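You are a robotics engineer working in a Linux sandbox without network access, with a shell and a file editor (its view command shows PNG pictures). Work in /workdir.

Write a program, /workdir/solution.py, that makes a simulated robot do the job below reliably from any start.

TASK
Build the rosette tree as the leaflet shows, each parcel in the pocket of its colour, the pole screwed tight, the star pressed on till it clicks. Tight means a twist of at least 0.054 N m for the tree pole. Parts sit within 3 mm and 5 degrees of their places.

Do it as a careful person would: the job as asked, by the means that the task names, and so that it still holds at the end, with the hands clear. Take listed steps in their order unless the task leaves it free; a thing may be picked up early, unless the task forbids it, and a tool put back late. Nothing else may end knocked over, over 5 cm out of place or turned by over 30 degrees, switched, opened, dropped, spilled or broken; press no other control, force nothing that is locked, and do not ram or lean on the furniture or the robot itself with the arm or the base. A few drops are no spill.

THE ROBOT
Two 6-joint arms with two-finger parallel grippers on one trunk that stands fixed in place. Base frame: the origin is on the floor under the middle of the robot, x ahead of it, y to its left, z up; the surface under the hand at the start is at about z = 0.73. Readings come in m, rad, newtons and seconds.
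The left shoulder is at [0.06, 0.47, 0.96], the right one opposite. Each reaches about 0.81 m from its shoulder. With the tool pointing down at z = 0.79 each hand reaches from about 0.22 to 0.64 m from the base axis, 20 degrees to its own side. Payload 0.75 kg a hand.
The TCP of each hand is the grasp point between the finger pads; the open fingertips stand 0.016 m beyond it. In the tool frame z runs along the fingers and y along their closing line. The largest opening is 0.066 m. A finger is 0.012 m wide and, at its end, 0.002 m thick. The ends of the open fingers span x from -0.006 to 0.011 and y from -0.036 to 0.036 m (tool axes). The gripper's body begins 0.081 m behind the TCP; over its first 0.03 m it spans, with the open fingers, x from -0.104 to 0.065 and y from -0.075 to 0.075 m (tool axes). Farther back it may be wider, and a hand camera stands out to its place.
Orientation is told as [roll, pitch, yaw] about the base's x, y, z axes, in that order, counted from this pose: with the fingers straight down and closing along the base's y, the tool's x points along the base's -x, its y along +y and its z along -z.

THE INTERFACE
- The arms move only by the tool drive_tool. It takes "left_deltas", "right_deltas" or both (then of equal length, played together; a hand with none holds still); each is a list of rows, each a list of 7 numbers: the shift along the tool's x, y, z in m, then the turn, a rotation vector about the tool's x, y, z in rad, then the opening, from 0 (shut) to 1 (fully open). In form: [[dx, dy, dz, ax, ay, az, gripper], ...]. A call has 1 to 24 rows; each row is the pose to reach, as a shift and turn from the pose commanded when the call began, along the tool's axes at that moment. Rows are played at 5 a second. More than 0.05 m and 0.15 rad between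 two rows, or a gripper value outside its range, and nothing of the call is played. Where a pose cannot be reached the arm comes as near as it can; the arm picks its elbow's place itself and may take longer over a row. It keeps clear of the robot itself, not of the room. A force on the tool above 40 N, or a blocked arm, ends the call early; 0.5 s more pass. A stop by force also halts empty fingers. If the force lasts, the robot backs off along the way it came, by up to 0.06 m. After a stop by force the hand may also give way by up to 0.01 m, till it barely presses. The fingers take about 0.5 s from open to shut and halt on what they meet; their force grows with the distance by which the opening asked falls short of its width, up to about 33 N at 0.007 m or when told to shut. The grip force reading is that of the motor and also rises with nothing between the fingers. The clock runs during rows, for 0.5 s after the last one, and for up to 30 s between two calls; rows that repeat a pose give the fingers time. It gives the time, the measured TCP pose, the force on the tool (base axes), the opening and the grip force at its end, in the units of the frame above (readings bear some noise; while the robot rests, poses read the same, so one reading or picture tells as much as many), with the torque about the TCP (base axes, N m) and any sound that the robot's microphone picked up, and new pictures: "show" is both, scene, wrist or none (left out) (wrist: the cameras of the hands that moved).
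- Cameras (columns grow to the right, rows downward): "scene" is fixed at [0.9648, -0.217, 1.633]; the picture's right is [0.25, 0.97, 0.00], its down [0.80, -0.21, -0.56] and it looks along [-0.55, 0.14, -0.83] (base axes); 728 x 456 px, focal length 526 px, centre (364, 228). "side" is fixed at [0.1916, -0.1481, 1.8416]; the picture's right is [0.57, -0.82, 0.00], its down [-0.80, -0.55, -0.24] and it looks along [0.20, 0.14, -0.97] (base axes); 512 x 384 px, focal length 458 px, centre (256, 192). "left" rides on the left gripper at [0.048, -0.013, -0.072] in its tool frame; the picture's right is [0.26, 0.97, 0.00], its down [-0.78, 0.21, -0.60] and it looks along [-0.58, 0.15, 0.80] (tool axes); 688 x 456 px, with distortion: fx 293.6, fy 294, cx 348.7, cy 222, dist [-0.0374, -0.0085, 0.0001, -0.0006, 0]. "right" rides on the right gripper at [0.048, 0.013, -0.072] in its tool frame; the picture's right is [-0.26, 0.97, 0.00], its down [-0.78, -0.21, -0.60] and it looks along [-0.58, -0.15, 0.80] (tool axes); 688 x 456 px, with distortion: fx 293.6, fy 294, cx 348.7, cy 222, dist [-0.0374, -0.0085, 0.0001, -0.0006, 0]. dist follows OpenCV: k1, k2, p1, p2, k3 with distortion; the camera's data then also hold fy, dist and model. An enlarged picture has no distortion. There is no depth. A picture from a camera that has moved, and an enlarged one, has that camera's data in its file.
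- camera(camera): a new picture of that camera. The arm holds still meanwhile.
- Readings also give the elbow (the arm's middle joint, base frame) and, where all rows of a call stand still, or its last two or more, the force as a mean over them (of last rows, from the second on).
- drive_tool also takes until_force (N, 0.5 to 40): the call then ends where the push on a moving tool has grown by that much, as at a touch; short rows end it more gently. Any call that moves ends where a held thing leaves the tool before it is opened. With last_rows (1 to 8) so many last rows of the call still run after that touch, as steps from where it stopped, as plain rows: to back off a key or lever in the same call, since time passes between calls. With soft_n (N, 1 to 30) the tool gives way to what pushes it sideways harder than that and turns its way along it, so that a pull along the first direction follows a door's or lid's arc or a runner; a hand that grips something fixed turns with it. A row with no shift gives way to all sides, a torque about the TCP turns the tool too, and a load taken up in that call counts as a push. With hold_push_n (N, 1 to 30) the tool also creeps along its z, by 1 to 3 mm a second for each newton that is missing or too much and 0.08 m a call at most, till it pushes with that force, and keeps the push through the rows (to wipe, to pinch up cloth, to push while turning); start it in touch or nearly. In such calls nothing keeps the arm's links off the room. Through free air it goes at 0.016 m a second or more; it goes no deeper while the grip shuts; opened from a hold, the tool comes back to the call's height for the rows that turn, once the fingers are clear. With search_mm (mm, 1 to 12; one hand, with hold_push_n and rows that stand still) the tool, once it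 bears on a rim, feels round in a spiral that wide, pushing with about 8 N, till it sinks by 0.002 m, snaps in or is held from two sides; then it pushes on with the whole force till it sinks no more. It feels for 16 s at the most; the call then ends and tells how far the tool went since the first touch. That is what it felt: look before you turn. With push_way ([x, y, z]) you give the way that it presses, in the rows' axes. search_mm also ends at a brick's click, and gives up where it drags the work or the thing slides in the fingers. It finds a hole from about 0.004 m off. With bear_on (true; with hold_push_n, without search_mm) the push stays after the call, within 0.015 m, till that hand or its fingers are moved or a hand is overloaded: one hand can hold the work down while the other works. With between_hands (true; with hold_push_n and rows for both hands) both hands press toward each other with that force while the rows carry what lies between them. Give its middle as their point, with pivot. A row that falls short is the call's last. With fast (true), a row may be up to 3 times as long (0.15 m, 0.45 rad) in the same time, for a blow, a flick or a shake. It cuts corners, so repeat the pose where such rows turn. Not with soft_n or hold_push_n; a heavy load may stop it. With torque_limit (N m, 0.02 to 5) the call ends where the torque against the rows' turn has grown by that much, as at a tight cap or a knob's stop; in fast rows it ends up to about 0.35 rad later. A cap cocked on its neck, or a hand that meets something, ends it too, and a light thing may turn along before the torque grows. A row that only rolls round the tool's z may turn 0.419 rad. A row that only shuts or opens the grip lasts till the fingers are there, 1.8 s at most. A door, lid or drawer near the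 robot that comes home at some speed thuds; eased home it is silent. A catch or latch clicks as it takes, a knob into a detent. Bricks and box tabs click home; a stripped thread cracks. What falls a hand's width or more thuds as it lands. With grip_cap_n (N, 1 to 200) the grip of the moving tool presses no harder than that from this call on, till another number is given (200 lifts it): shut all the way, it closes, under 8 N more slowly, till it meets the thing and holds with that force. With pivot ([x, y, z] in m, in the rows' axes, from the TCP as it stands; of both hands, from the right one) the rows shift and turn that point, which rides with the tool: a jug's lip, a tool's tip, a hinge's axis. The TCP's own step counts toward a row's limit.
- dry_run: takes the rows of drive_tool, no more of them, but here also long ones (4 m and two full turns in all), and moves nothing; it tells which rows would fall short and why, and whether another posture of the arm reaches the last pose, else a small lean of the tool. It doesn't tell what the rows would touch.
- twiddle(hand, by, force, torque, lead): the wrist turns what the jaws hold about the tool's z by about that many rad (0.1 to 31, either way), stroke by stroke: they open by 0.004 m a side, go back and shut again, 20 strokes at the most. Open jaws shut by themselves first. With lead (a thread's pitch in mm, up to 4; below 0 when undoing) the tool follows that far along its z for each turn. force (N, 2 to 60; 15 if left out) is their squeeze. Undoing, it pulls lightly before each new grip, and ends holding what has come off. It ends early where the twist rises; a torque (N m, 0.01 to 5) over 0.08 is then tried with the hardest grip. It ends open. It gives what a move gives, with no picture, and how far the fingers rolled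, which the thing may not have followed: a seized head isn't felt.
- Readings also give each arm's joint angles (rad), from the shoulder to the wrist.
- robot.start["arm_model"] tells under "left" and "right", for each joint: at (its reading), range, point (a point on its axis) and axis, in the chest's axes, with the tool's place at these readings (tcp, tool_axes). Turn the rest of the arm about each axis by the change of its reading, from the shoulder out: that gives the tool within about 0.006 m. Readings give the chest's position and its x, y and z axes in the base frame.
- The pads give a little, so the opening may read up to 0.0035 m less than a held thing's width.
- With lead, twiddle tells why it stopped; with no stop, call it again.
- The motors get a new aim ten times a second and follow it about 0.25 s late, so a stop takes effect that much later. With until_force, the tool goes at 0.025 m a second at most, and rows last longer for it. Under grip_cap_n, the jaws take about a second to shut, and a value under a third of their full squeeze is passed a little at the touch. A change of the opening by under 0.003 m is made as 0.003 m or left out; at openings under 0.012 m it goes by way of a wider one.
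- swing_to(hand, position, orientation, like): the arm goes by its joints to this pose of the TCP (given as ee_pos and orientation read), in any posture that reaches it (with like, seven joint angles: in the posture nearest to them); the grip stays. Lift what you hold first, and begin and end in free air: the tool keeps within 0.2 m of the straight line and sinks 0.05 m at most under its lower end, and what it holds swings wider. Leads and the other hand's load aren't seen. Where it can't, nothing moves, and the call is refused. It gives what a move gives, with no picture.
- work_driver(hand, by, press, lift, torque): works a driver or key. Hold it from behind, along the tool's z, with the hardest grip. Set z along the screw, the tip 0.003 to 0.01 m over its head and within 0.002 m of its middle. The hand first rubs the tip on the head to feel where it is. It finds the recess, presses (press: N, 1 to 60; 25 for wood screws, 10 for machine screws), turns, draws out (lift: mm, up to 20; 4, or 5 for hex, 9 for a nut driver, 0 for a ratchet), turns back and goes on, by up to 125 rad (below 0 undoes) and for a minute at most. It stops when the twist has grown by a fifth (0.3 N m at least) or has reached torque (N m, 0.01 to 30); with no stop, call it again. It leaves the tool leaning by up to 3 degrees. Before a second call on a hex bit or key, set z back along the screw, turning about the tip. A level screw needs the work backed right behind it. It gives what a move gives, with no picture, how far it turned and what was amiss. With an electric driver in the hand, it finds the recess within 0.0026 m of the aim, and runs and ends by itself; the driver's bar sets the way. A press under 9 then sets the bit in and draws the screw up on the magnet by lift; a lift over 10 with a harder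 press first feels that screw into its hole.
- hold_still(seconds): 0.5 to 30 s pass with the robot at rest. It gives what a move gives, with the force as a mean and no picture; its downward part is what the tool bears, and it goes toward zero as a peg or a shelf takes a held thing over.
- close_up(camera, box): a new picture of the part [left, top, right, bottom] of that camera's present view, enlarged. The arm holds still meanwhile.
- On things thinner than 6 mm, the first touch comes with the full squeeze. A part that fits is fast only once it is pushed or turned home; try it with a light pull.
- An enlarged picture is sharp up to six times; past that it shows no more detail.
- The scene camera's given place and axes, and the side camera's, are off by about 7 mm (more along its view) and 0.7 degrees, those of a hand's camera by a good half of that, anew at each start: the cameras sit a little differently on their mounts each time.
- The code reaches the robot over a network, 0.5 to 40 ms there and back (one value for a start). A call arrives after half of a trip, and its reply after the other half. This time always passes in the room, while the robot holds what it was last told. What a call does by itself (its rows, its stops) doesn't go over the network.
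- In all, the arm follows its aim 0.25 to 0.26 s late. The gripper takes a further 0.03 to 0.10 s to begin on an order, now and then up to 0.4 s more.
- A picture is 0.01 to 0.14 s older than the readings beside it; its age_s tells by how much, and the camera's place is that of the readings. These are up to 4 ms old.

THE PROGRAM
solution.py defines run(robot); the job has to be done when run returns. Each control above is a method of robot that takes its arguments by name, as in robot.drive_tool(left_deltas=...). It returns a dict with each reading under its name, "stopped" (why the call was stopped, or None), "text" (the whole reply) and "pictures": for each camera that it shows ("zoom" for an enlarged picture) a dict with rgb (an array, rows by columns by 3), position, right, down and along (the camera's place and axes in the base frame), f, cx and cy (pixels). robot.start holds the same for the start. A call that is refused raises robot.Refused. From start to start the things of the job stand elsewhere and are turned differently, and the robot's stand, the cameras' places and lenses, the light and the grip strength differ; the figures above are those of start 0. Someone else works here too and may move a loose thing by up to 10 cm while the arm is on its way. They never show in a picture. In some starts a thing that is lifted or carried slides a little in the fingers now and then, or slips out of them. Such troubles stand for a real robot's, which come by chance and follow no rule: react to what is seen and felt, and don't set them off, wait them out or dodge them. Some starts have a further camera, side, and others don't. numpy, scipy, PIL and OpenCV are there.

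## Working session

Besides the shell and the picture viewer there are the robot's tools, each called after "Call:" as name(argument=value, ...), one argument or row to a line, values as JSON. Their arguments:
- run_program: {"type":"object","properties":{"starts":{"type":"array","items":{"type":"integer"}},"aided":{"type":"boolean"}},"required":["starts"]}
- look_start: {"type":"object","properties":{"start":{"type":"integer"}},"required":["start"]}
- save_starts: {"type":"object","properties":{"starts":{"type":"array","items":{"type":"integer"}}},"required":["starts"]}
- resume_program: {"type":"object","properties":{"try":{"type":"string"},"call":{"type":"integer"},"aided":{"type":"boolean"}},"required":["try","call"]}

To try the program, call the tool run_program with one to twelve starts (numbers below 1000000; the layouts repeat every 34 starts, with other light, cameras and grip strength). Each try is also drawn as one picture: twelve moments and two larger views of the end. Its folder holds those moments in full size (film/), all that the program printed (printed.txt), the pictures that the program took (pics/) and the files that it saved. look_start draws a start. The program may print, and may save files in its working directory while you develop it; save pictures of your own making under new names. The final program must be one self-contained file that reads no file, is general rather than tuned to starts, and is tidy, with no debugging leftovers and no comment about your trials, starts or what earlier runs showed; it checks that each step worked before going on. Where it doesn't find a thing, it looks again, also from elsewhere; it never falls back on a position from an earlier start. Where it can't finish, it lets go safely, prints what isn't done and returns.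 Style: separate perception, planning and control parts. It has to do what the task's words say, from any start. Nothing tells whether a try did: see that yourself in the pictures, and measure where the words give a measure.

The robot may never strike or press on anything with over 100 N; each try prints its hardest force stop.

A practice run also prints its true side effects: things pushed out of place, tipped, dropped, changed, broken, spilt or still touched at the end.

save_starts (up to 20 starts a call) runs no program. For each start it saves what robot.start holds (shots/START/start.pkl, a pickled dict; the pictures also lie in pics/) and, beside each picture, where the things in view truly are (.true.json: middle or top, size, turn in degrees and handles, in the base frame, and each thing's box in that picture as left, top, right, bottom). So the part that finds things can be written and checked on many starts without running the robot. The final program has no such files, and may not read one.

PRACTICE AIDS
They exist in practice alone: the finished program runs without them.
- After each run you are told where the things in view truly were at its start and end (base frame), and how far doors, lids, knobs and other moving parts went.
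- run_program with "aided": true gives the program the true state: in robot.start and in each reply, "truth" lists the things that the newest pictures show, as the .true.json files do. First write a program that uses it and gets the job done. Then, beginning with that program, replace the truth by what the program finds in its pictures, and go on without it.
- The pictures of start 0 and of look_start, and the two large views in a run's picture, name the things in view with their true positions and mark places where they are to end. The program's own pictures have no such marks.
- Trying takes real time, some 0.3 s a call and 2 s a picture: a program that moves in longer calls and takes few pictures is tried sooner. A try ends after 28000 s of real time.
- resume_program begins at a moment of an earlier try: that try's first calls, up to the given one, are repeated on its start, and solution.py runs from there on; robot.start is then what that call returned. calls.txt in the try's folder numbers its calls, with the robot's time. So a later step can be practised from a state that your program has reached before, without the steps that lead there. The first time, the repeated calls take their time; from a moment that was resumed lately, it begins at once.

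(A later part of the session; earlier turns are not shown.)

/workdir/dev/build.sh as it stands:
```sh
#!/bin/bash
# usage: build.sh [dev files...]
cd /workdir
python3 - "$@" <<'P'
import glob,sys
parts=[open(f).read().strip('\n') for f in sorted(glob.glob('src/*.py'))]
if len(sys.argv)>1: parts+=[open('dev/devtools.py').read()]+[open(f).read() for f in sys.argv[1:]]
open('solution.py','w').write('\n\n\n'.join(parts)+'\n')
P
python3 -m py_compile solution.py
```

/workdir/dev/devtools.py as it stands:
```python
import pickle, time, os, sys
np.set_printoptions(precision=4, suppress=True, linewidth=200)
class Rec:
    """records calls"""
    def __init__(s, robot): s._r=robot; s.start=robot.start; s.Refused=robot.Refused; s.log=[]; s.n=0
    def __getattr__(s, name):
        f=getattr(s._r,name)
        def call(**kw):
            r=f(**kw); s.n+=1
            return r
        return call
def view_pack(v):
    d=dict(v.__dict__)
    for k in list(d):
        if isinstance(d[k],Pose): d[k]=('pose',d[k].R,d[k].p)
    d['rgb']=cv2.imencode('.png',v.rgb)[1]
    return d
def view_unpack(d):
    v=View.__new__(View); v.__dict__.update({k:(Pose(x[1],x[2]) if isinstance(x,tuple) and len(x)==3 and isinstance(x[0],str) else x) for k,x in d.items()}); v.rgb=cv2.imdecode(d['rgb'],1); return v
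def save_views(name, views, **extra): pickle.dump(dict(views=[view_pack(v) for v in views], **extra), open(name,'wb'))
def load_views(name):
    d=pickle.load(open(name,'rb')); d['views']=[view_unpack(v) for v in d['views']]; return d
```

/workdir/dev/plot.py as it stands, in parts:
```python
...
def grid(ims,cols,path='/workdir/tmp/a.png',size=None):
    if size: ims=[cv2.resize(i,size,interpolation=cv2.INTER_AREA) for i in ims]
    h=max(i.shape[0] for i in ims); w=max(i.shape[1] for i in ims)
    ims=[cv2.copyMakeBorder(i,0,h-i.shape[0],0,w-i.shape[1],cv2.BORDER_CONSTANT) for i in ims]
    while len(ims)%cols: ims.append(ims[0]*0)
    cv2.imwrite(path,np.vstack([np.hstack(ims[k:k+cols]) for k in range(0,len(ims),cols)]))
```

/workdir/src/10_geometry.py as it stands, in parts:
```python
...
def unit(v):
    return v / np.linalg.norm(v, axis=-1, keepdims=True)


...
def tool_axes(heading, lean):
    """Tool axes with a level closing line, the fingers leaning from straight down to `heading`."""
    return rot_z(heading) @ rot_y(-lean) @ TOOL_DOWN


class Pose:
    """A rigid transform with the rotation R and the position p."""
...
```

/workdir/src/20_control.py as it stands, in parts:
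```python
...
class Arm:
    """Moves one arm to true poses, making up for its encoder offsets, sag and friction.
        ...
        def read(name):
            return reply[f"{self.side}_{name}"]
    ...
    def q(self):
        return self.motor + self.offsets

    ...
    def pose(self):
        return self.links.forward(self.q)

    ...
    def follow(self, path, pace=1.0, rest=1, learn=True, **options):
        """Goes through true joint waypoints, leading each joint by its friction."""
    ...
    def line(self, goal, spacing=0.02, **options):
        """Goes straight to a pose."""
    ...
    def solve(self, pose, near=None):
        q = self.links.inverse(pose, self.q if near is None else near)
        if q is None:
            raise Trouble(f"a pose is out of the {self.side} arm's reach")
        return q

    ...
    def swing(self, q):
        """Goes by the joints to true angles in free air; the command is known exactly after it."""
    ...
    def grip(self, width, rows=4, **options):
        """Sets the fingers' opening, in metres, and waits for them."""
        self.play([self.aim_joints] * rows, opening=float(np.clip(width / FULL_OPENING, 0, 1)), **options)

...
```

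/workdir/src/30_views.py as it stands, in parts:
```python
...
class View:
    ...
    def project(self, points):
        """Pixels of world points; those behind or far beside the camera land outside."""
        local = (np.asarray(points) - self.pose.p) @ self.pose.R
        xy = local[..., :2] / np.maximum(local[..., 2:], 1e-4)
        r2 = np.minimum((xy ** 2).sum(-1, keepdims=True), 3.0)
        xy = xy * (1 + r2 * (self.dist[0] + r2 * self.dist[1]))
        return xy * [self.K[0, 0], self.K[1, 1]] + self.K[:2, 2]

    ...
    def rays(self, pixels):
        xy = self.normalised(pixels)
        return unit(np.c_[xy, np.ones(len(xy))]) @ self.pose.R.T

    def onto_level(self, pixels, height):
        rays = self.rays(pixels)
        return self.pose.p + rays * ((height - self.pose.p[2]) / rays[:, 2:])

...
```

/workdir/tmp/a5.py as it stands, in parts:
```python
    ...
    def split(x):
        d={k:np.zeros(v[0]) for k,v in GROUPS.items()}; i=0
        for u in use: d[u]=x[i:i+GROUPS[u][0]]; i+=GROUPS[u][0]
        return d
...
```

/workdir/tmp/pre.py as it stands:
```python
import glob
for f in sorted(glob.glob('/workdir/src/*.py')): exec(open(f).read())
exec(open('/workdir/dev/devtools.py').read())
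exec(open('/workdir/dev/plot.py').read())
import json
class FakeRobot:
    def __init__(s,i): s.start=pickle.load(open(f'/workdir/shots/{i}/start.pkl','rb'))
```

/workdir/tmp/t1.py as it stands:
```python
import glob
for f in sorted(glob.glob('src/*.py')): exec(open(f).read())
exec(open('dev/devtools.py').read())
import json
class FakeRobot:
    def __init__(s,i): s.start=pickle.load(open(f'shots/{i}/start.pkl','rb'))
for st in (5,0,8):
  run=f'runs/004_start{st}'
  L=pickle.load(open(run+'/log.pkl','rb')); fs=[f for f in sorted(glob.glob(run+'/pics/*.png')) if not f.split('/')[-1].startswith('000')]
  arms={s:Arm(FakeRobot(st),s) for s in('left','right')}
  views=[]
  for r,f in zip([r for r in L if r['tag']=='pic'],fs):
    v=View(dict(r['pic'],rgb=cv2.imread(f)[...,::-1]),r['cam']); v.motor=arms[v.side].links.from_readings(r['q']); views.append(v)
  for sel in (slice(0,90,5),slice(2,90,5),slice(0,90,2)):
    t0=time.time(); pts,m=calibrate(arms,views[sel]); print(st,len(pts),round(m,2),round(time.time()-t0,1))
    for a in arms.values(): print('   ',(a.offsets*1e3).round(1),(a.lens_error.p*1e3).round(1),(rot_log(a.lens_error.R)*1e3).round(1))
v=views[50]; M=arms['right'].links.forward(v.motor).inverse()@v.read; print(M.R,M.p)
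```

View /workdir/tmp/a.png

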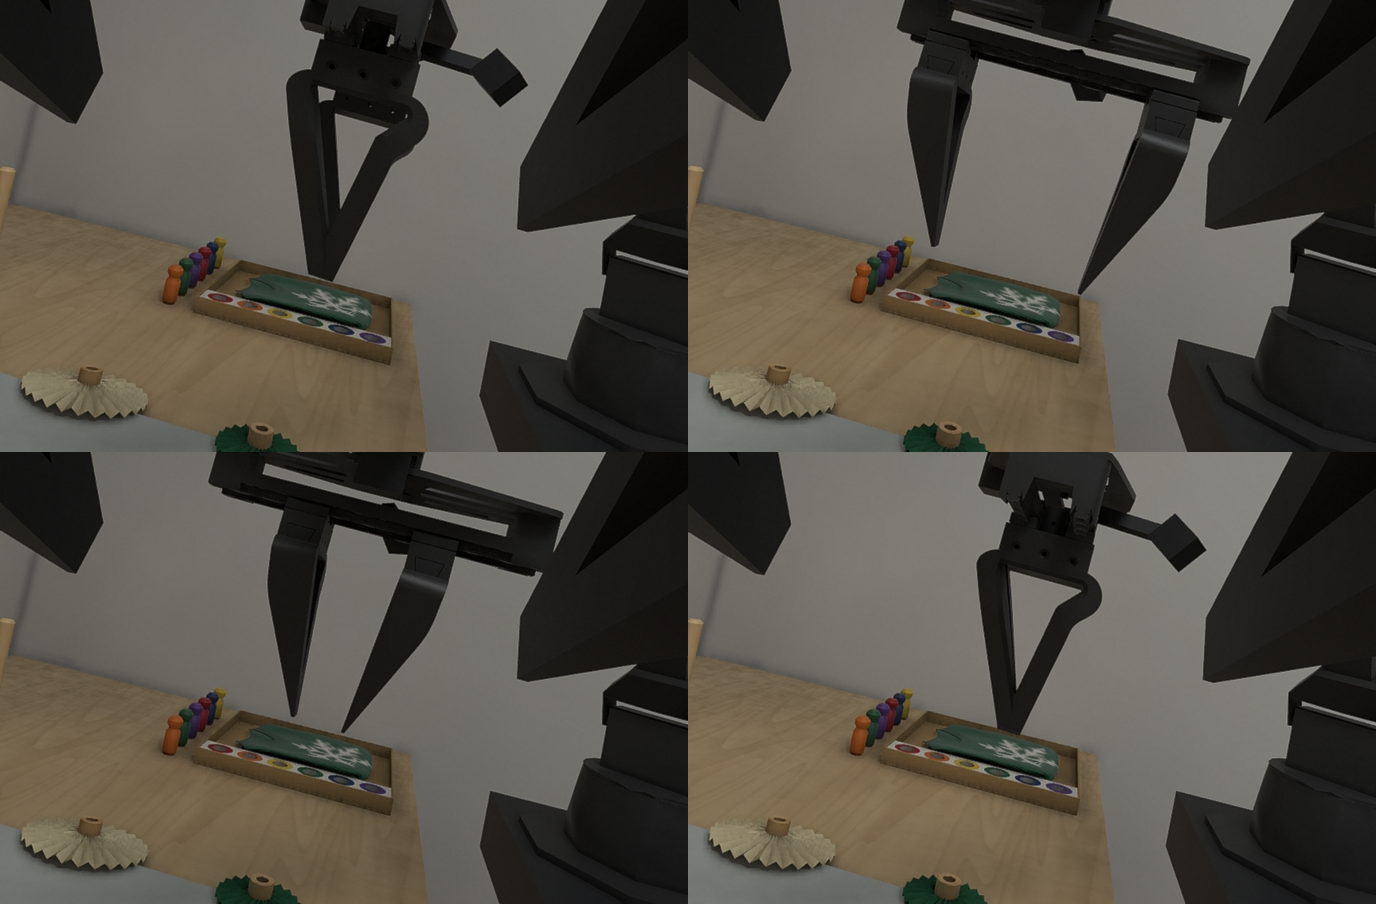

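```bash
cd /workdir && cat >> tmp/pre.py <<'E'
def ortho(v,origin,ex,ey,xr,yr,s=4000,step=0.01,gain=1.0,grid_on=True):
    xs=np.arange(xr[0],xr[1],1/s); ys=np.arange(yr[0],yr[1],1/s)
    P=np.array(origin)+xs[None,:,None]*np.array(ex)+ys[:,None,None]*np.array(ey)
    px=v.project(P).astype(np.float32)
    im=cv2.remap(v.rgb[...,::-1],px[...,0],px[...,1],cv2.INTER_CUBIC)
    if gain!=1: im=(255*(im/255.)**(1/gain)).astype(np.uint8)
    im=np.ascontiguousarray(im)
    if grid_on:
        ov=im.copy()
        for x in np.arange(np.ceil(xr[0]/step),xr[1]/step):
            c=int(round((x*step-xr[0])*s)); cv2.line(ov,(c,0),(c,im.shape[0]),(0,255,255) if x else (0,0,255),1)
        for y in np.arange(np.ceil(yr[0]/step),yr[1]/step):
            c=int(round((y*step-yr[0])*s)); cv2.line(ov,(0,c),(im.shape[1],c),(0,255,255) if y else (0,0,255),1)
        im=cv2.addWeighted(im,0.65,ov,0.35,0)
        for x in np.arange(np.ceil(xr[0]/step),xr[1]/step): cv2.putText(im,'%g'%round(x*step*1e3,1),(int((x*step-xr[0])*s)-8,10),0,0.35,(255,255,255))
        for y in np.arange(np.ceil(yr[0]/step),yr[1]/step): cv2.putText(im,'%g'%round(y*step*1e3,1),(0,int((y*step-yr[0])*s)+3),0,0.35,(255,255,255))
    return im
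E
cat > tmp/t3.py <<'E'
exec(open('tmp/pre.py').read())
d=load_views('runs/006_start5/grip.pkl'); V=d['views']
ims=[]
for k,ax in ((16,0),(8,1)):
    v=V[k]; T=v.other; ims.append(ortho(v,T.p,T.R[:,ax],T.R[:,2],(-0.12,0.09) if ax==0 else (-0.09,0.09),(-0.22,0.03),3200,gain=2.2))
grid(ims,2,'tmp/a.png')
ims=[]
for k,ax in ((17,0),(9,1),(5,1),(13,1)):
    v=V[k]; T=v.other; ims.append(ortho(v,T.p,T.R[:,ax],T.R[:,2],(-0.06,0.07),(-0.085,0.025),4400,gain=2.2))
grid(ims,2,'tmp/b.png')
E
python3 tmp/t3.py
```

```text
(no output)
```

View /workdir/tmp/a.png

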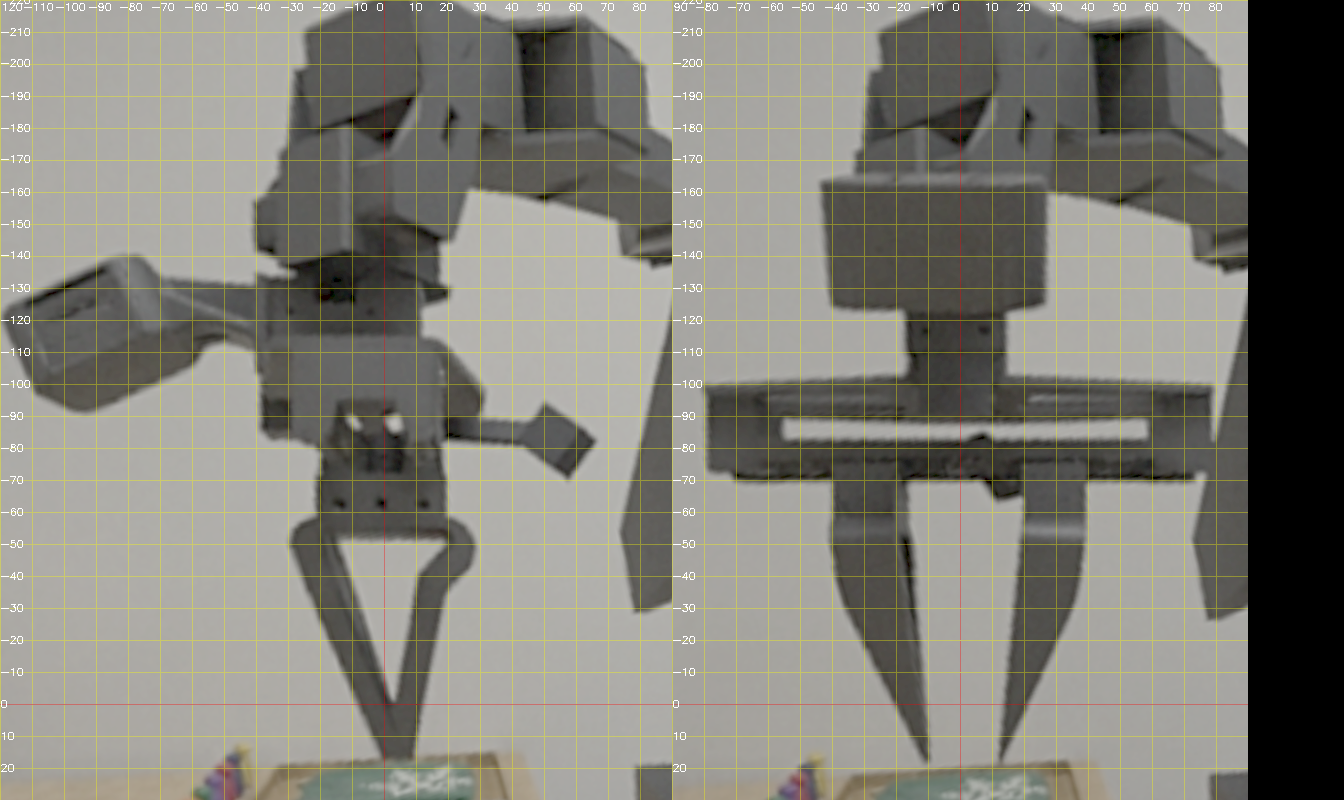

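View /workdir/tmp/b.png

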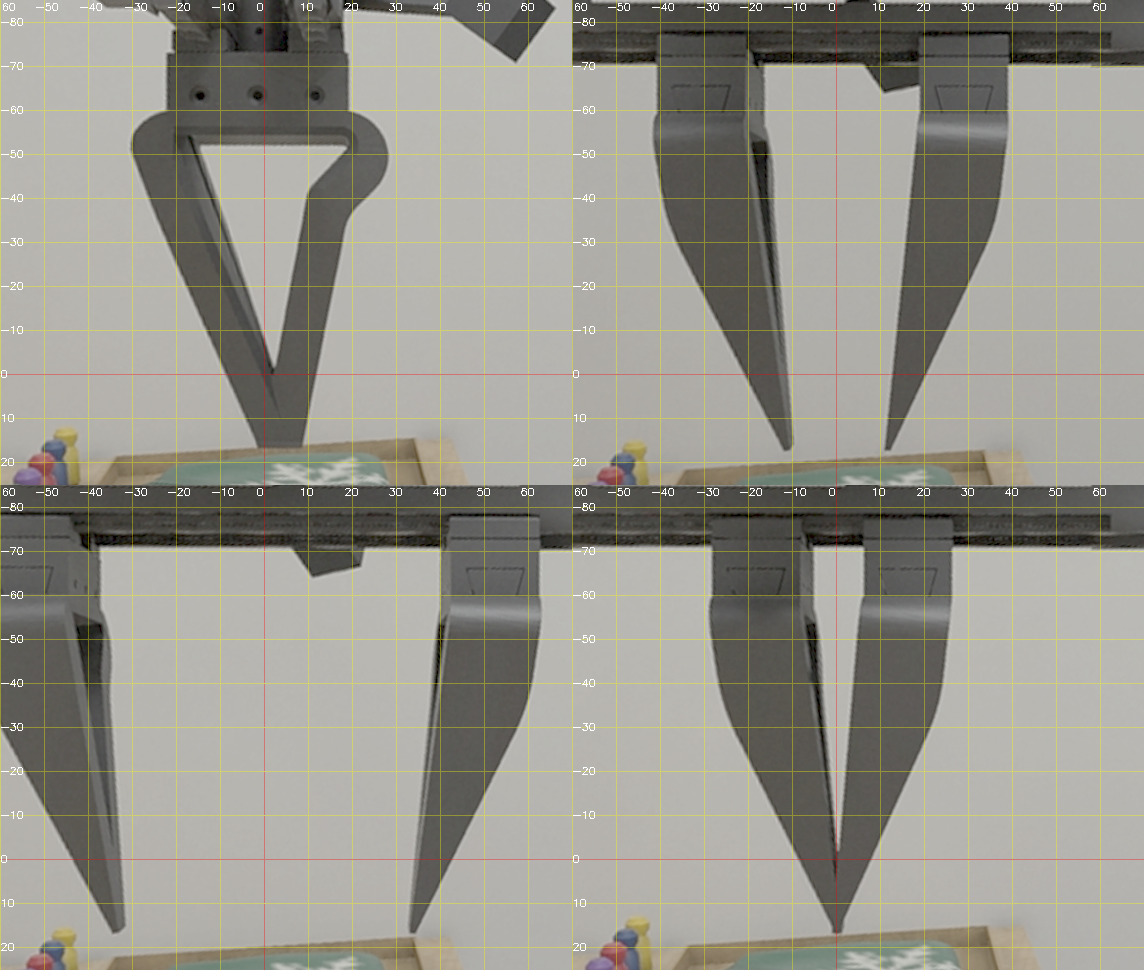

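```bash
cd /workdir && cat >> tmp/pre.py <<'E'
def tri(vs,pxs):
    A=np.zeros((3,3)); b=np.zeros(3)
    for v,p in zip(vs,pxs):
        r=v.rays([p])[0]; M=np.eye(3)-np.outer(r,r); A+=M; b+=M@v.pose.p
    X=np.linalg.solve(A,b); return X,[np.linalg.norm(v.project(X)-p).round(1) for v,p in zip(vs,pxs)]
def circ(v,pxs,z):
    P=v.onto_level(pxs,z)[:,:2]; s=np.linalg.lstsq(np.c_[2*P,np.ones(len(P))],(P**2).sum(1),rcond=None)[0]
    return s[:2],2e3*np.sqrt(s[2]+s[:2]@s[:2])
E
cat > tmp/t3.py <<'E'
exec(open('tmp/pre.py').read())
d=load_views('runs/006_start5/geo.pkl'); V=dict(zip(d['names'],d['views']))
X,e=tri([V['large'],V['large2']],[(315,220),(1021-688,249)]); print('hub top',X,e)
v=V['large']; print('outer',circ(v,[(187,218),(444,220),(315,123),(315,318)],X[2]),'chamfer',circ(v,[(242,215),(388,217),(315,163),(315,280)],X[2]),'hole',circ(v,[(250,222),(381,222),(315,173),(315,271)],X[2]-0.0007))
# pleat at hub
for p in [(305,38),(318,27)]:
    r=v.rays([p])[0]; c=v.pose.p; a=r[:2]@r[:2]; b=(c-X)[:2]@r[:2]; cc=(c-X)[:2]@(c-X)[:2]-0.011**2; t=(-b-np.sqrt(b*b-a*cc))/a; print('pleat at hub z',(c+t*r)[2])
X,e=tri([V['bead'],V['bead2']],[(335,692-452),(1026-688,726-452)]); print('bead top',X,e)
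v=V['bead']; print('top outer',circ(v,[(231,690-452),(439,690-452),(335,608-452),(335,776-452)],X[2]),'chamfer',circ(v,[(260,688-452),(411,688-452),(335,629-452),(335,754-452)],X[2]),'hole',circ(v,[(272,688-452),(398,688-452),(335,635-452),(335,739-452)],X[2]-0.001))
print('bead dia',1e3*np.linalg.norm(np.diff(v.onto_level([(212,660-452),(459,660-452)],X[2]-0.005),axis=0)))
X,e=tri([V['base'],V['base2']],[(374.5,221),(1109-688,194)]); print('base hole',X,e)
X2,e=tri([V['base'],V['base2']],[(290,248),(861-688,278)]); print('pocket corner',X2,e)
X2,e=tri([V['base'],V['base2']],[(268,307),(812-688,433)]); print('pocket corner',X2,e)
v=V['base']; z=X[2]
print('hole',circ(V['base2'],[(1077-688,193),(1141-688,195),(1109-688,167),(1109-688,220)],z))
for name,ps in (('corners',[(620,139),(454,399),(160,290)]),('b1',[(281,2),(370,47),(337,131),(253,92)]),('r1',[(502,117),(575,155),(532,224),(463,191)]),('r2',[(214,217),(290,248),(268,307),(195,279)]),('b2',[(408,296),(471,322),(438,373),(379,349)])):
    print(name,((v.onto_level(ps,z)-X)[:,:2]*1e3).round(1).tolist())
v=V['tiny']; 
for z in (0.757,0.759): print('tiny',circ(v,[(997-688,595-452),(1180-688,598-452),(1088-688,510-452),(1088-688,686-452)],z))
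v=V['trunk']; print('trunk',circ(v,[(910-688,731-452),(1091-688,731-452),(1000-688,662-452),(1000-688,800-452)],0.789),circ(v,[(963-688,731-452),(1040-688,731-452),(1000-688,701-452),(1000-688,761-452)],0.788),circ(v,[(955-688,733-452),(1047-688,733-452),(1000-688,697-452),(1000-688,768-452)],0.789))
X,e=tri([V['cup'],V['base']],[(362,604-452),(20,320)]); print('cup top',X,e); v=V['cup']; print(circ(v,[(251,604-452),(473,604-452),(362,519-452),(290,672-452)],X[2]))
X,e=tri([V['poletop'],V['poletop2']],[(312,116),(957-688,185)]); print('pole top',X,e); v=V['poletop']; print(circ(v,[(289,116),(336,116),(312,100),(312,133)],X[2]),circ(v,[(272,108),(351,103),(312,82)],X[2]-0.002))
# star
vs=[V['star'],V['star2'],V['star3']]
pts={'top':[(321,298),(1059-688,292),(266,706-452)],'armA':[(263,147),(910-688,213),(366,553-452)],'armB':[(479,316),(1205-688,245),(370,839-452)],'legA':[(402,52),(961-688,92),(547,621-452)],'legB':[(547,167),(1170-688,118),(530,799-452)],
'inA':[(358,141),(986-688,175),(440,639-452)],'inB':[(472,224),(1139-688,193),(434,779-452)],'in_topA':[(334,215),(1018-688,233),(355,665-452)],'in_topB':[(399,265),(1103-688,243),(357,749-452)],'armA_low':[(277,133),(913-688,173),(371,532-452)],'legA_low':[(409,39),(963-688,46),(549,598-452)]}
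S={}
for k,p in pts.items(): S[k],e=tri(vs,p); print(k,S[k],e)
M,e=tri(vs[:2],[(502,70),(1068-688,47)]); print('mouth',M,e)
c=np.mean([S[k] for k in('top','armA','armB','legA','legB')],0); u=unit(S['top']-c); w=S['armA']-S['armB']; w=unit(w-u*(w@u)); n=np.cross(u,w); print(c,u,n)
for k in S: print(k,((S[k]-c)@np.c_[u,w,n]*1e3).round(1))
print('mouth',((M-c)@np.c_[u,w,n]*1e3).round(1))
v=V['star2']; D=(M-v.pose.p)@v.pose.R[:,2]; print('socket dia',(1137-998)/v.K[0,0]*D*1e3,'bore',(1106-1030)/v.K[0,0]*D*1e3,'chamfer',(1114-1022)/v.K[0,0]*D*1e3)
v=V['star3']; print('socket side',((v.onto_level([(481,662-452),(588,641-452),(575,767-452),(480,762-452)],M[2])-c)@np.c_[u,w,n]*1e3).round(1))
E
python3 tmp/t3.py
```

```text
hub top [ 0.4375 -0.2218  0.7605] [np.float64(0.4), np.float64(0.2)]
outer (array([ 0.4381, -0.2216]), np.float64(21.86221051824673)) chamfer (array([ 0.4379, -0.2217]), np.float64(12.803721406298356)) hole (array([ 0.4385, -0.2215]), np.float64(11.130614790573183))
pleat at hub z 0.7495071454131194
pleat at hub z 0.7479154433185847
bead top [ 0.2986 -0.0131  0.7535] [np.float64(4.2), np.float64(3.8)]
top outer (array([ 0.2985, -0.0127]), np.float64(17.23777211646166)) chamfer (array([ 0.2984, -0.0128]), np.float64(12.670324598510714)) hole (array([ 0.2986, -0.0127]), np.float64(10.606031122113926))
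bead dia 21.067464122202246
base hole [ 0.4734 -0.0634  0.7577] [np.float64(0.5), np.float64(1.5)]
pocket corner [ 0.4953 -0.0868  0.7585] [np.float64(0.3), np.float64(0.9)]
pocket corner [ 0.5222 -0.087   0.7587] [np.float64(0.9), np.float64(2.6)]
hole (array([ 0.4735, -0.0636]), np.float64(7.286739249971197))
corners [[-60.5, 62.0], [60.8, 61.2], [58.9, -61.6]]
b1 [[-51.1, -49.4], [-51.1, -22.0], [-23.7, -22.4], [-23.8, -49.9]]
r1 [[-50.1, 23.6], [-49.7, 51.4], [-22.5, 50.9], [-22.9, 23.3]]
r2 [[22.0, -50.6], [22.3, -23.3], [49.4, -23.3], [48.9, -51.0]]
b2 [[22.7, 23.0], [23.1, 50.0], [51.0, 49.1], [49.9, 22.4]]
tiny (array([ 0.2981, -0.3574]), np.float64(22.337541932181804))
tiny (array([ 0.2972, -0.3573]), np.float64(22.085679098251543))
trunk (array([ 0.5664, -0.0025]), np.float64(25.74778130921241)) (array([ 0.5668, -0.0022]), np.float64(11.124536383875434)) (array([ 0.5662, -0.0025]), np.float64(13.174519170776163))
cup top [ 0.5557 -0.1661  0.7707] [np.float64(4.4), np.float64(1.5)]
(array([ 0.556 , -0.1658]), np.float64(28.397473960974764))
pole top [ 0.5565 -0.1718  0.9752] [np.float64(2.3), np.float64(2.1)]
(array([ 0.557 , -0.1715]), np.float64(6.427239231759199)) (array([ 0.5577, -0.1712]), np.float64(10.17697803726595))
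top [ 0.3035 -0.1561  0.748 ] [np.float64(1.6), np.float64(0.7), np.float64(2.0)]
armA [ 0.2865 -0.1801  0.748 ] [np.float64(3.8), np.float64(1.2), np.float64(3.5)]
armB [ 0.2866 -0.1328  0.7534] [np.float64(2.6), np.float64(0.3), np.float64(2.8)]
legA [ 0.2591 -0.1714  0.7533] [np.float64(5.9), np.float64(1.7), np.float64(5.8)]
legB [ 0.2588 -0.1423  0.7567] [np.float64(4.0), np.float64(1.9), np.float64(4.3)]
inA [ 0.2751 -0.1683  0.7515] [np.float64(3.8), np.float64(1.1), np.float64(4.1)]
inB [ 0.2749 -0.145   0.754 ] [np.float64(4.5), np.float64(3.3), np.float64(3.4)]
in_topA [ 0.2885 -0.1635  0.7496] [np.float64(2.2), np.float64(0.8), np.float64(3.2)]
in_topB [ 0.2885 -0.1496  0.7514] [np.float64(2.7), np.float64(1.0), np.float64(3.1)]
armA_low [ 0.2855 -0.1793  0.7403] [np.float64(2.6), np.float64(0.8), np.float64(2.8)]
legA_low [ 0.2579 -0.1708  0.7456] [np.float64(4.0), np.float64(0.7), np.float64(4.9)]
mouth [ 0.2523 -0.1566  0.7521] [np.float64(1.6), np.float64(1.8)]
[ 0.2789 -0.1565  0.7519] [ 0.9877  0.0187 -0.1552] [-0.1563  0.1127 -0.9813]
top [24.9  0.   0. ]
armA [ 7.7 23.9 -0. ]
armB [  7.8 -23.7  -0. ]
legA [-20.1  14.6   0. ]
legB [-20.3 -14.8  -0. ]
inA [-3.9 11.7 -0.3]
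inB [ -4.1 -11.7  -0.1]
in_topA [9.7 7.2 0. ]
in_topB [ 9.7 -6.9 -0.2]
armA_low [ 7.9 23.9  7.8]
legA_low [-20.1  14.9   7.8]
mouth [-26.3  -0.    4. ]
socket dia 19.312679420461862 bore 10.559450618382026 chamfer 12.782492853830874
socket side [[-10.9   8.5   0.5]
 [-27.3  11.2   2.8]
 [-27.7 -10.9   5.5]
 [-11.5  -9.3   2.7]]
```

```bash
cd /workdir && python3 - <<'E'
s=open('dev/devtools.py').read()
s=s.replace("""            r=f(**kw); s.n+=1
""","""            r=f(**kw); s.n+=1
            with open('calls.log','a') as o:
                o.write(f"#{s.n} {name} "+str({k:(len(v) if k.endswith('deltas') else v) for k,v in kw.items()})[:200]+' | '+' ; '.join(l for l in r.get('text','').split('\\n') if not l.startswith(('left_','right_','chest')))+'\\n')
""")
open('dev/devtools.py','w').write(s)
E
cat > dev/e5.py <<'E'
def run(robot):
    robot=Rec(robot)
    A={s:Arm(robot,s) for s in('left','right')}
    for a in A.values(): a.swing(a.solve(Pose(tool_axes(0,0.3),[0.25,0.5*(1 if a.side=='left' else -1),1.1]),np.zeros(6)))
    a=A['right']; a.offsets=np.array([-0.0071,0.0086,-0.005,-0.0236,0.0393,0.0443])
    def rep(n): print(n,((a.motor-a.aim_joints)*1e3).round(1),a.q.round(2))
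    rep('swing')
    def shot(name,X,heading,lean,back,up=0.0):
        R=tool_axes(heading,lean); X=np.array(X)
        d=R@unit(np.array([-0.048,-0.013,0.072]))
        g=Pose(R,X-back*d+[0,0,up]); hi=Pose(R,[min(g.p[0],0.42),g.p[1],max(0.9,g.p[2])])
        a.follow([a.solve(hi,np.zeros(6))]); rep(name+' hi'); a.line(g); rep(name); print(a.reply['text'][-300:]); a.line(hi); rep('up')
    shot('bead',[0.302,-0.008,0.744],1.0,0.0,0.07)
    shot('bead2',[0.302,-0.008,0.744],1.0,0.6,0.07,0.02)
    shot('star',[0.29,-0.16,0.748],0.9,-0.2,0.07)
    t=a.reply['t']; a.swing(a.q); rep('swing'); print(a.reply['t']-t)
    for k in range(3): a.swing(a.q+[0.01,0.01,0,0,0,0]); rep('swing')
    shot('star',[0.29,-0.16,0.748],0.9,-0.2,0.07)
E
dev/build.sh dev/e5.py
```

```text
(no output)
```

Call:
run_program(
  starts=[5],
)

```text
start 5: the program ran to its end; ended at 31 s after 18 calls; force stops 0; side effects: none; picture: runs/007_start5/film.png
truly, at the start (base frame, m): red toy parcel middle [0.36, -0.136, 0.751], turned 157.0 degrees; blue toy parcel middle [0.276, 0.049, 0.751], turned -32.0 degrees; red toy parcel middle [0.569, -0.052, 0.751], turned -116.0 degrees; blue toy parcel middle [0.545, -0.234, 0.751], turned 135.0 degrees; tree trunk middle [0.567, 0.004, 0.764], turned -104.0 degrees; giant green rosette middle [0.532, 0.202, 0.751], turned -90.0 degrees; red spacer bead middle [0.443, 0.367, 0.735], turned 123.0 degrees; huge cream rosette middle [0.571, -0.416, 0.749], turned -99.0 degrees; red spacer bead middle [0.367, 0.095, 0.744], turned 81.0 degrees; large green rosette middle [0.442, -0.217, 0.75], turned -90.0 degrees; red spacer bead middle [0.251, 0.173, 0.744], turned -5.0 degrees; medium cream rosette middle [0.442,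 0.09, 0.75], turned -90.0 degrees; red spacer bead middle [0.256, -0.035, 0.744], turned -129.0 degrees; small green rosette middle [0.395, -0.4, 0.75], turned 68.0 degrees; red spacer bead middle [0.302, -0.008, 0.744], turned -50.0 degrees; little cream rosette middle [0.328, 0.219, 0.749], turned 49.0 degrees
truly, at the end (base frame, m): red toy parcel middle [0.36, -0.136, 0.751], turned 157.0 degrees; blue toy parcel middle [0.276, 0.049, 0.751], turned -32.0 degrees; red toy parcel middle [0.569, -0.052, 0.751], turned -116.0 degrees; blue toy parcel middle [0.545, -0.234, 0.751], turned 135.0 degrees; tree trunk middle [0.567, 0.004, 0.764], turned -104.0 degrees; giant green rosette middle [0.532, 0.202, 0.751], turned -90.0 degrees; red spacer bead middle [0.443, 0.367, 0.735], turned 123.0 degrees; huge cream rosette middle [0.571, -0.416, 0.749], turned -99.0 degrees; red spacer bead middle [0.367, 0.095, 0.744], turned 81.0 degrees; large green rosette middle [0.442, -0.217, 0.75], turned -90.0 degrees; red spacer bead middle [0.251, 0.173, 0.744], turned -5.0 degrees; medium cream rosette middle [0.442, 0.09, 0.75], turned -90.0 degrees; red spacer bead middle [0.256, -0.035, 0.744], turned -129.0 degrees; small green rosette middle [0.395, -0.4, 0.75], turned 68.0 degrees; red spacer bead middle [0.302, -0.008, 0.744], turned -50.0 degrees; little cream rosette middle [0.328, 0.219, 0.749], turned 49.0 degrees
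swing [ 5.  15.5 -3.  -2.8  5.5 -0.1] [-0.23 -0.71  2.07  0.04  1.55 -0.18]
bead hi [0.1 9.  8.4 1.9 6.7 3.1] [ 1.12  0.52  1.37 -0.    1.26  0.12]
bead [ 2.9  9.8 -7.7 -1.5  7.3  2.4] [ 1.12  0.66  1.47 -0.    1.01  0.12]
6
right_grasp_force: 0.0
right_joint angles: [1.124, 0.654, 0.0, 1.473, 0.023, 0.974, 0.072]
right_elbow: [0.159, -0.2631, 1.162]
right joints allow a turn about the tool's z of: [2.967, -3.142]
chest position: [-0.0001, 0.0002, 0.9601]
chest axes: [[1.0, 0.0, 0.0], [0.0, 1.0, 0.0], [0.0, 0.0, 1.0]]
up [-1.1 47.1 10.2 -0.3  0.5 -1.3] [ 1.12  0.51  1.37 -0.    1.26  0.12]
bead2 hi [-2.7 37.2 -6.3  2.5 11.1 -5. ] [ 1.16  0.17  2.05 -0.28  0.34  0.4 ]
bead2 [  -0.6  -51.5   -5.8  721.1   12.2 -726.3] [ 1.16  0.39  2.11 -0.99  0.1   1.12]
and out of reach, approached as far as the arm can: row 8 (row 8: the arm would meet the robot's body; short by 0.007 m and 0.0 rad)
right joints allow a turn about the tool's z of: [1.571, 0.0]
chest position: [-0.0001, 0.0002, 0.9601]
chest axes: [[1.0, 0.0, 0.0], [0.0, 1.0, 0.0], [0.0, 0.0, 1.0]]
up [ -1.6  -8.4  -1.5  17.2  34.2 -18.8] [ 1.16  0.12  2.04 -0.26  0.38  0.38]
star hi [  3.3 -35.6  -4.6  -0.7  29.    6.7] [0.96 0.22 1.78 0.01 1.32 0.06]
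star [ -0.7 -41.9 -13.9   6.4  39.   -3.3] [0.96 0.38 1.87 0.02 1.07 0.04]
66
right_grasp_force: 0.0
right_joint angles: [0.963, 0.372, 0.0, 1.878, 0.042, 1.031, 0.0]
right_elbow: [0.1541, -0.3351, 1.218]
right joints allow a turn about the tool's z of: [2.967, -2.967]
chest position: [-0.0001, 0.0002, 0.9601]
chest axes: [[1.0, 0.0, 0.0], [0.0, 1.0, 0.0], [0.0, 0.0, 1.0]]
up [-3.5 -0.2 -6.6  3.9 28.7 -2.9] [0.96 0.22 1.78 0.01 1.32 0.05]
swing [ 0.3  1.6  0.3 -0.2 -0.1  0.1] [0.96 0.22 1.78 0.01 1.32 0.05]
0.8000000000000007
swing [-4.2  2.2  0.6 -0.2 -0.3 -0.3] [0.96 0.24 1.78 0.01 1.32 0.05]
swing [-1.6  3.4 -0.6 -1.2  0.2  0.4] [0.97 0.25 1.78 0.01 1.32 0.05]
swing [-3.2  0.9  1.1 -0.2 -0.   0.2] [0.98 0.26 1.78 0.01 1.32 0.05]
star hi [ 4.6 35.6 -2.  -3.8  3.8  4.7] [0.96 0.26 1.8  0.01 1.29 0.05]
star [ 0.6  6.  -6.1 -0.4  6.3 -1.5] [0.96 0.43 1.88 0.01 1.04 0.05]
right_grasp_force: 0.1
right_joint angles: [0.963, 0.422, 0.0, 1.887, 0.037, 0.997, 0.002]
right_elbow: [0.1611, -0.3249, 1.2092]
right joints allow a turn about the tool's z of: [2.967, -2.967]
chest position: [-0.0001, 0.0002, 0.9601]
chest axes: [[1.0, 0.0, 0.0], [0.0, 1.0, 0.0], [0.0, 0.0, 1.0]]
up [-4.1 38.2 12.   0.7 -3.6 -5.1] [0.95 0.26 1.8  0.01 1.28 0.05]
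```

```bash
cd /workdir && cat runs/007_start5/calls.log | cut -c1-260 | sed -n 1,12p; ls runs/007_start5/film; python3 - <<'E'
exec(open('tmp/pre.py').read())
fs=sorted(glob.glob('runs/007_start5/film/*'))
grid([cv2.imread(fs[6]),cv2.imread('start0/pics/000_scene.png'),cv2.imread('start0/pics/000_side.png'),cv2.imread('shots/3/pics/000_scene.png')],2,size=(728,456))
E
```

```text
#1 swing_to {'hand': 'left', 'position': [0.25, 0.5, 1.1], 'orientation': [-6.665532115617655e-18, -0.2999999999999998, -5.4037376485130396e-18], 'like': [-0.22515715969535136, -0.7373658813039534, 0.0, 2.0771837 | t: 2.2
#2 swing_to {'hand': 'right', 'position': [0.25, -0.5, 1.0999999999999996], 'orientation': [-3.963018089326382e-17, -0.2999999999999998, 1.921836980296926e-17], 'like': [-0.22515959367060798, -0.7376908243785607, | t: 4.0
#3 drive_tool {'right_deltas': 20} | t: 8.5 ; right joints allow a turn about the tool's z of: [2.967, -3.142]
#4 drive_tool {'right_deltas': 6} | t: 10.3 ; right joints allow a turn about the tool's z of: [2.967, -3.142]
#5 drive_tool {'right_deltas': 6} | t: 12.0 ; right joints allow a turn about the tool's z of: [2.967, -3.142]
#6 drive_tool {'right_deltas': 6} | t: 13.8 ; right joints allow a turn about the tool's z of: [2.618, -3.316]
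#7 drive_tool {'right_deltas': 11} | t: 15.9 ; right hand out of reach, approached as far as the arm can: row 8 (row 8: the arm would meet the robot's body; short by 0.007 m and 0.0 rad) ; right joints allow a turn about the tool's z of: [1.571, 0.0]
#8 drive_tool {'right_deltas': 8} | t: 18.0 ; right joints allow a turn about the tool's z of: [2.618, -3.316]
#9 drive_tool {'right_deltas': 8} | t: 20.1 ; right joints allow a turn about the tool's z of: [2.967, -2.967]
#10 drive_tool {'right_deltas': 7} | t: 22.1 ; right joints allow a turn about the tool's z of: [2.967, -2.967]
#11 drive_tool {'right_deltas': 6} | t: 23.8 ; right joints allow a turn about the tool's z of: [2.967, -2.967]
#12 swing_to {'hand': 'right', 'position': [0.2647457956026594, -0.16438161456703873, 0.9183344423691662], 'orientation': [0.030831683137106047, 0.13657787578288683, 0.9417602423246625], 'like': [0.962281617542468 | t: 24.6
00_0s.png
01_9s.png
02_9s.png
03_14s.png
04_14s.png
05_20s.png
06_20s.png
07_25s.png
08_25s.png
09_31s.png
10_31s.png
11_31s.png
```

View /workdir/tmp/a.png

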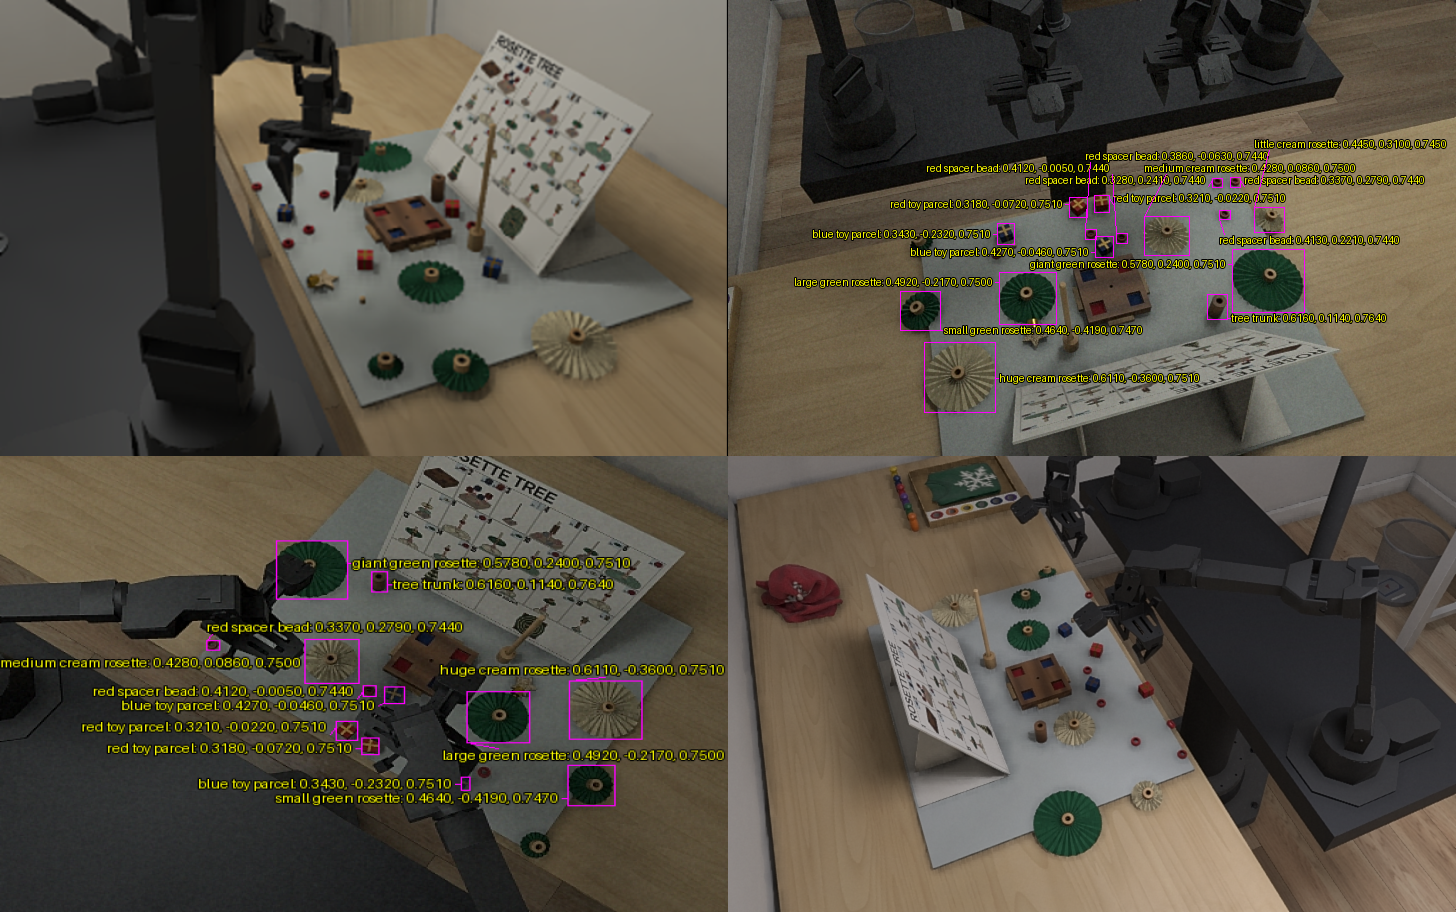

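```bash
cd /workdir && python3 tmp/t1.py; cat shots/5/pics/000_right.true.json | head -c 900
```

```text
5 661 0.29 3.4
    [-24.3   5.1   0.1  14.9 -39.6 -20.1] [3.5 2.3 0.7] [ 5.2 -2.3  0. ]
    [ -7.1   4.6  -3.  -21.8  39.6  41.7] [-0.1 -1.1  3.3] [ 6.  -3.4  0. ]
5 758 0.26 3.3
    [-22.7   3.7  -0.8  15.8 -39.1 -19.3] [4.2 2.  2.3] [ 4.3 -1.5  0. ]
    [ -6.9   6.5  -2.5 -23.5  39.5  45.9] [-0.2  0.2  3.3] [ 8.3 -7.2  0. ]
5 1572 0.38 14.7
    [-22.1   5.2  -3.   15.6 -38.5 -19.5] [4.3 0.8 1.6] [ 4.5 -1.5  0. ]
    [ -7.1   6.7  -2.1 -23.6  39.3  44.7] [-0.3 -1.1  2.5] [ 7.4 -6.6  0. ]
0 716 0.3 3.5
    [  2.2   5.9   4.1   6.6 -19.6  53.1] [-1.5  1.5 -0.8] [-1.4 -2.3  0. ]
    [ 36.2  12.8 -10.7 -85.1 -24.6  10.4] [-2.3  0.8  0.5] [-0.6 -6.1  0. ]
0 806 0.25 3.4
    [  0.7   5.2   4.2   6.2 -19.3  53.3] [-1.4  1.2 -0.4] [-0.  -1.1  0. ]
    [ 34.1  12.5  -9.2 -84.1 -23.7   9.6] [-3.6  2.5 -1.2] [-1.2 -1.6  0. ]
0 1555 0.37 13.5
    [  0.8   5.7   2.6   6.9 -18.5  53.1] [-0.8  1.   0.1] [-1.7 -1.5  0. ]
    [ 34.8  12.4  -9.9 -84.5 -24.9  10.6] [-2.7  2.1  0.3] [-0.4 -4.5  0. ]
8 787 0.27 3.6
    [ -7.6   7.3   0.4  30.3  -6.3 -25.5] [ 3.   0.7 -5.4] [ 4.  -7.6  0. ]
    [ 24.8   8.6  -4.7 -64.3 -12.9 -84.6] [-1.1  0.   1.6] [1.6 3.9 0. ]
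8 840 0.26 3.1
    [-10.    5.5   1.7  29.9  -5.8 -26.7] [ 2.9  0.  -6. ] [ 4.3 -6.9  0. ]
    [ 26.    4.   -1.5 -63.2 -11.3 -84.4] [-1.8 -0.2  0.7] [2.4 7.6 0. ]
8 1668 0.36 13.3
    [ -7.9   6.4   1.1  29.9  -6.  -25.3] [ 3.5  0.2 -5. ] [ 4.2 -6.9  0. ]
    [ 25.2   8.3  -4.  -64.3 -13.2 -83.8] [-1.5  0.7  1.7] [2.4 5.6 0. ]
[[-0.2578 -0.7752 -0.5767]
 [ 0.9662 -0.207  -0.1536]
 [-0.0004 -0.5968  0.8024]] [ 0.0492  0.0135 -0.0717]
{"time_s": 0.0, "things": [{"name": "red toy parcel", "centre": [0.36, -0.136, 0.751], "size": [0.026, 0.026, 0.024], "yaw": 157.0, "tilt": 0, "foot_top_z": [0.739, 0.763], "box": [428, -31, 471, 10]}, {"name": "blue toy parcel", "centre": [0.276, 0.049, 0.751], "size": [0.026, 0.026, 0.024], "yaw": -32.0, "tilt": 0, "foot_top_z": [0.739, 0.763]}, {"name": "red toy parcel", "centre": [0.569, -0.052, 0.751], "size": [0.026, 0.026, 0.024], "yaw": -116.0, "tilt": 0, "foot_top_z": [0.739, 0.763]}, {"name": "blue toy parcel", "centre": [0.545, -0.234, 0.751], "size": [0.026, 0.026, 0.024], "yaw": 135.0, "tilt": 0, "foot_top_z": [0.739, 0.763], "box": [373, 170, 402, 203]}, {"name": "tree trunk", "centre": [0.567, 0.004, 0.764], "size": [0.026, 0.026, 0.05], "yaw": -104.0, "tilt": 0, "foot_top_z": [0.739, 0.789], "box": [568, 145, 613, 165]}, {"name": "giant green rosette", "centre": [0.532, 0
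```

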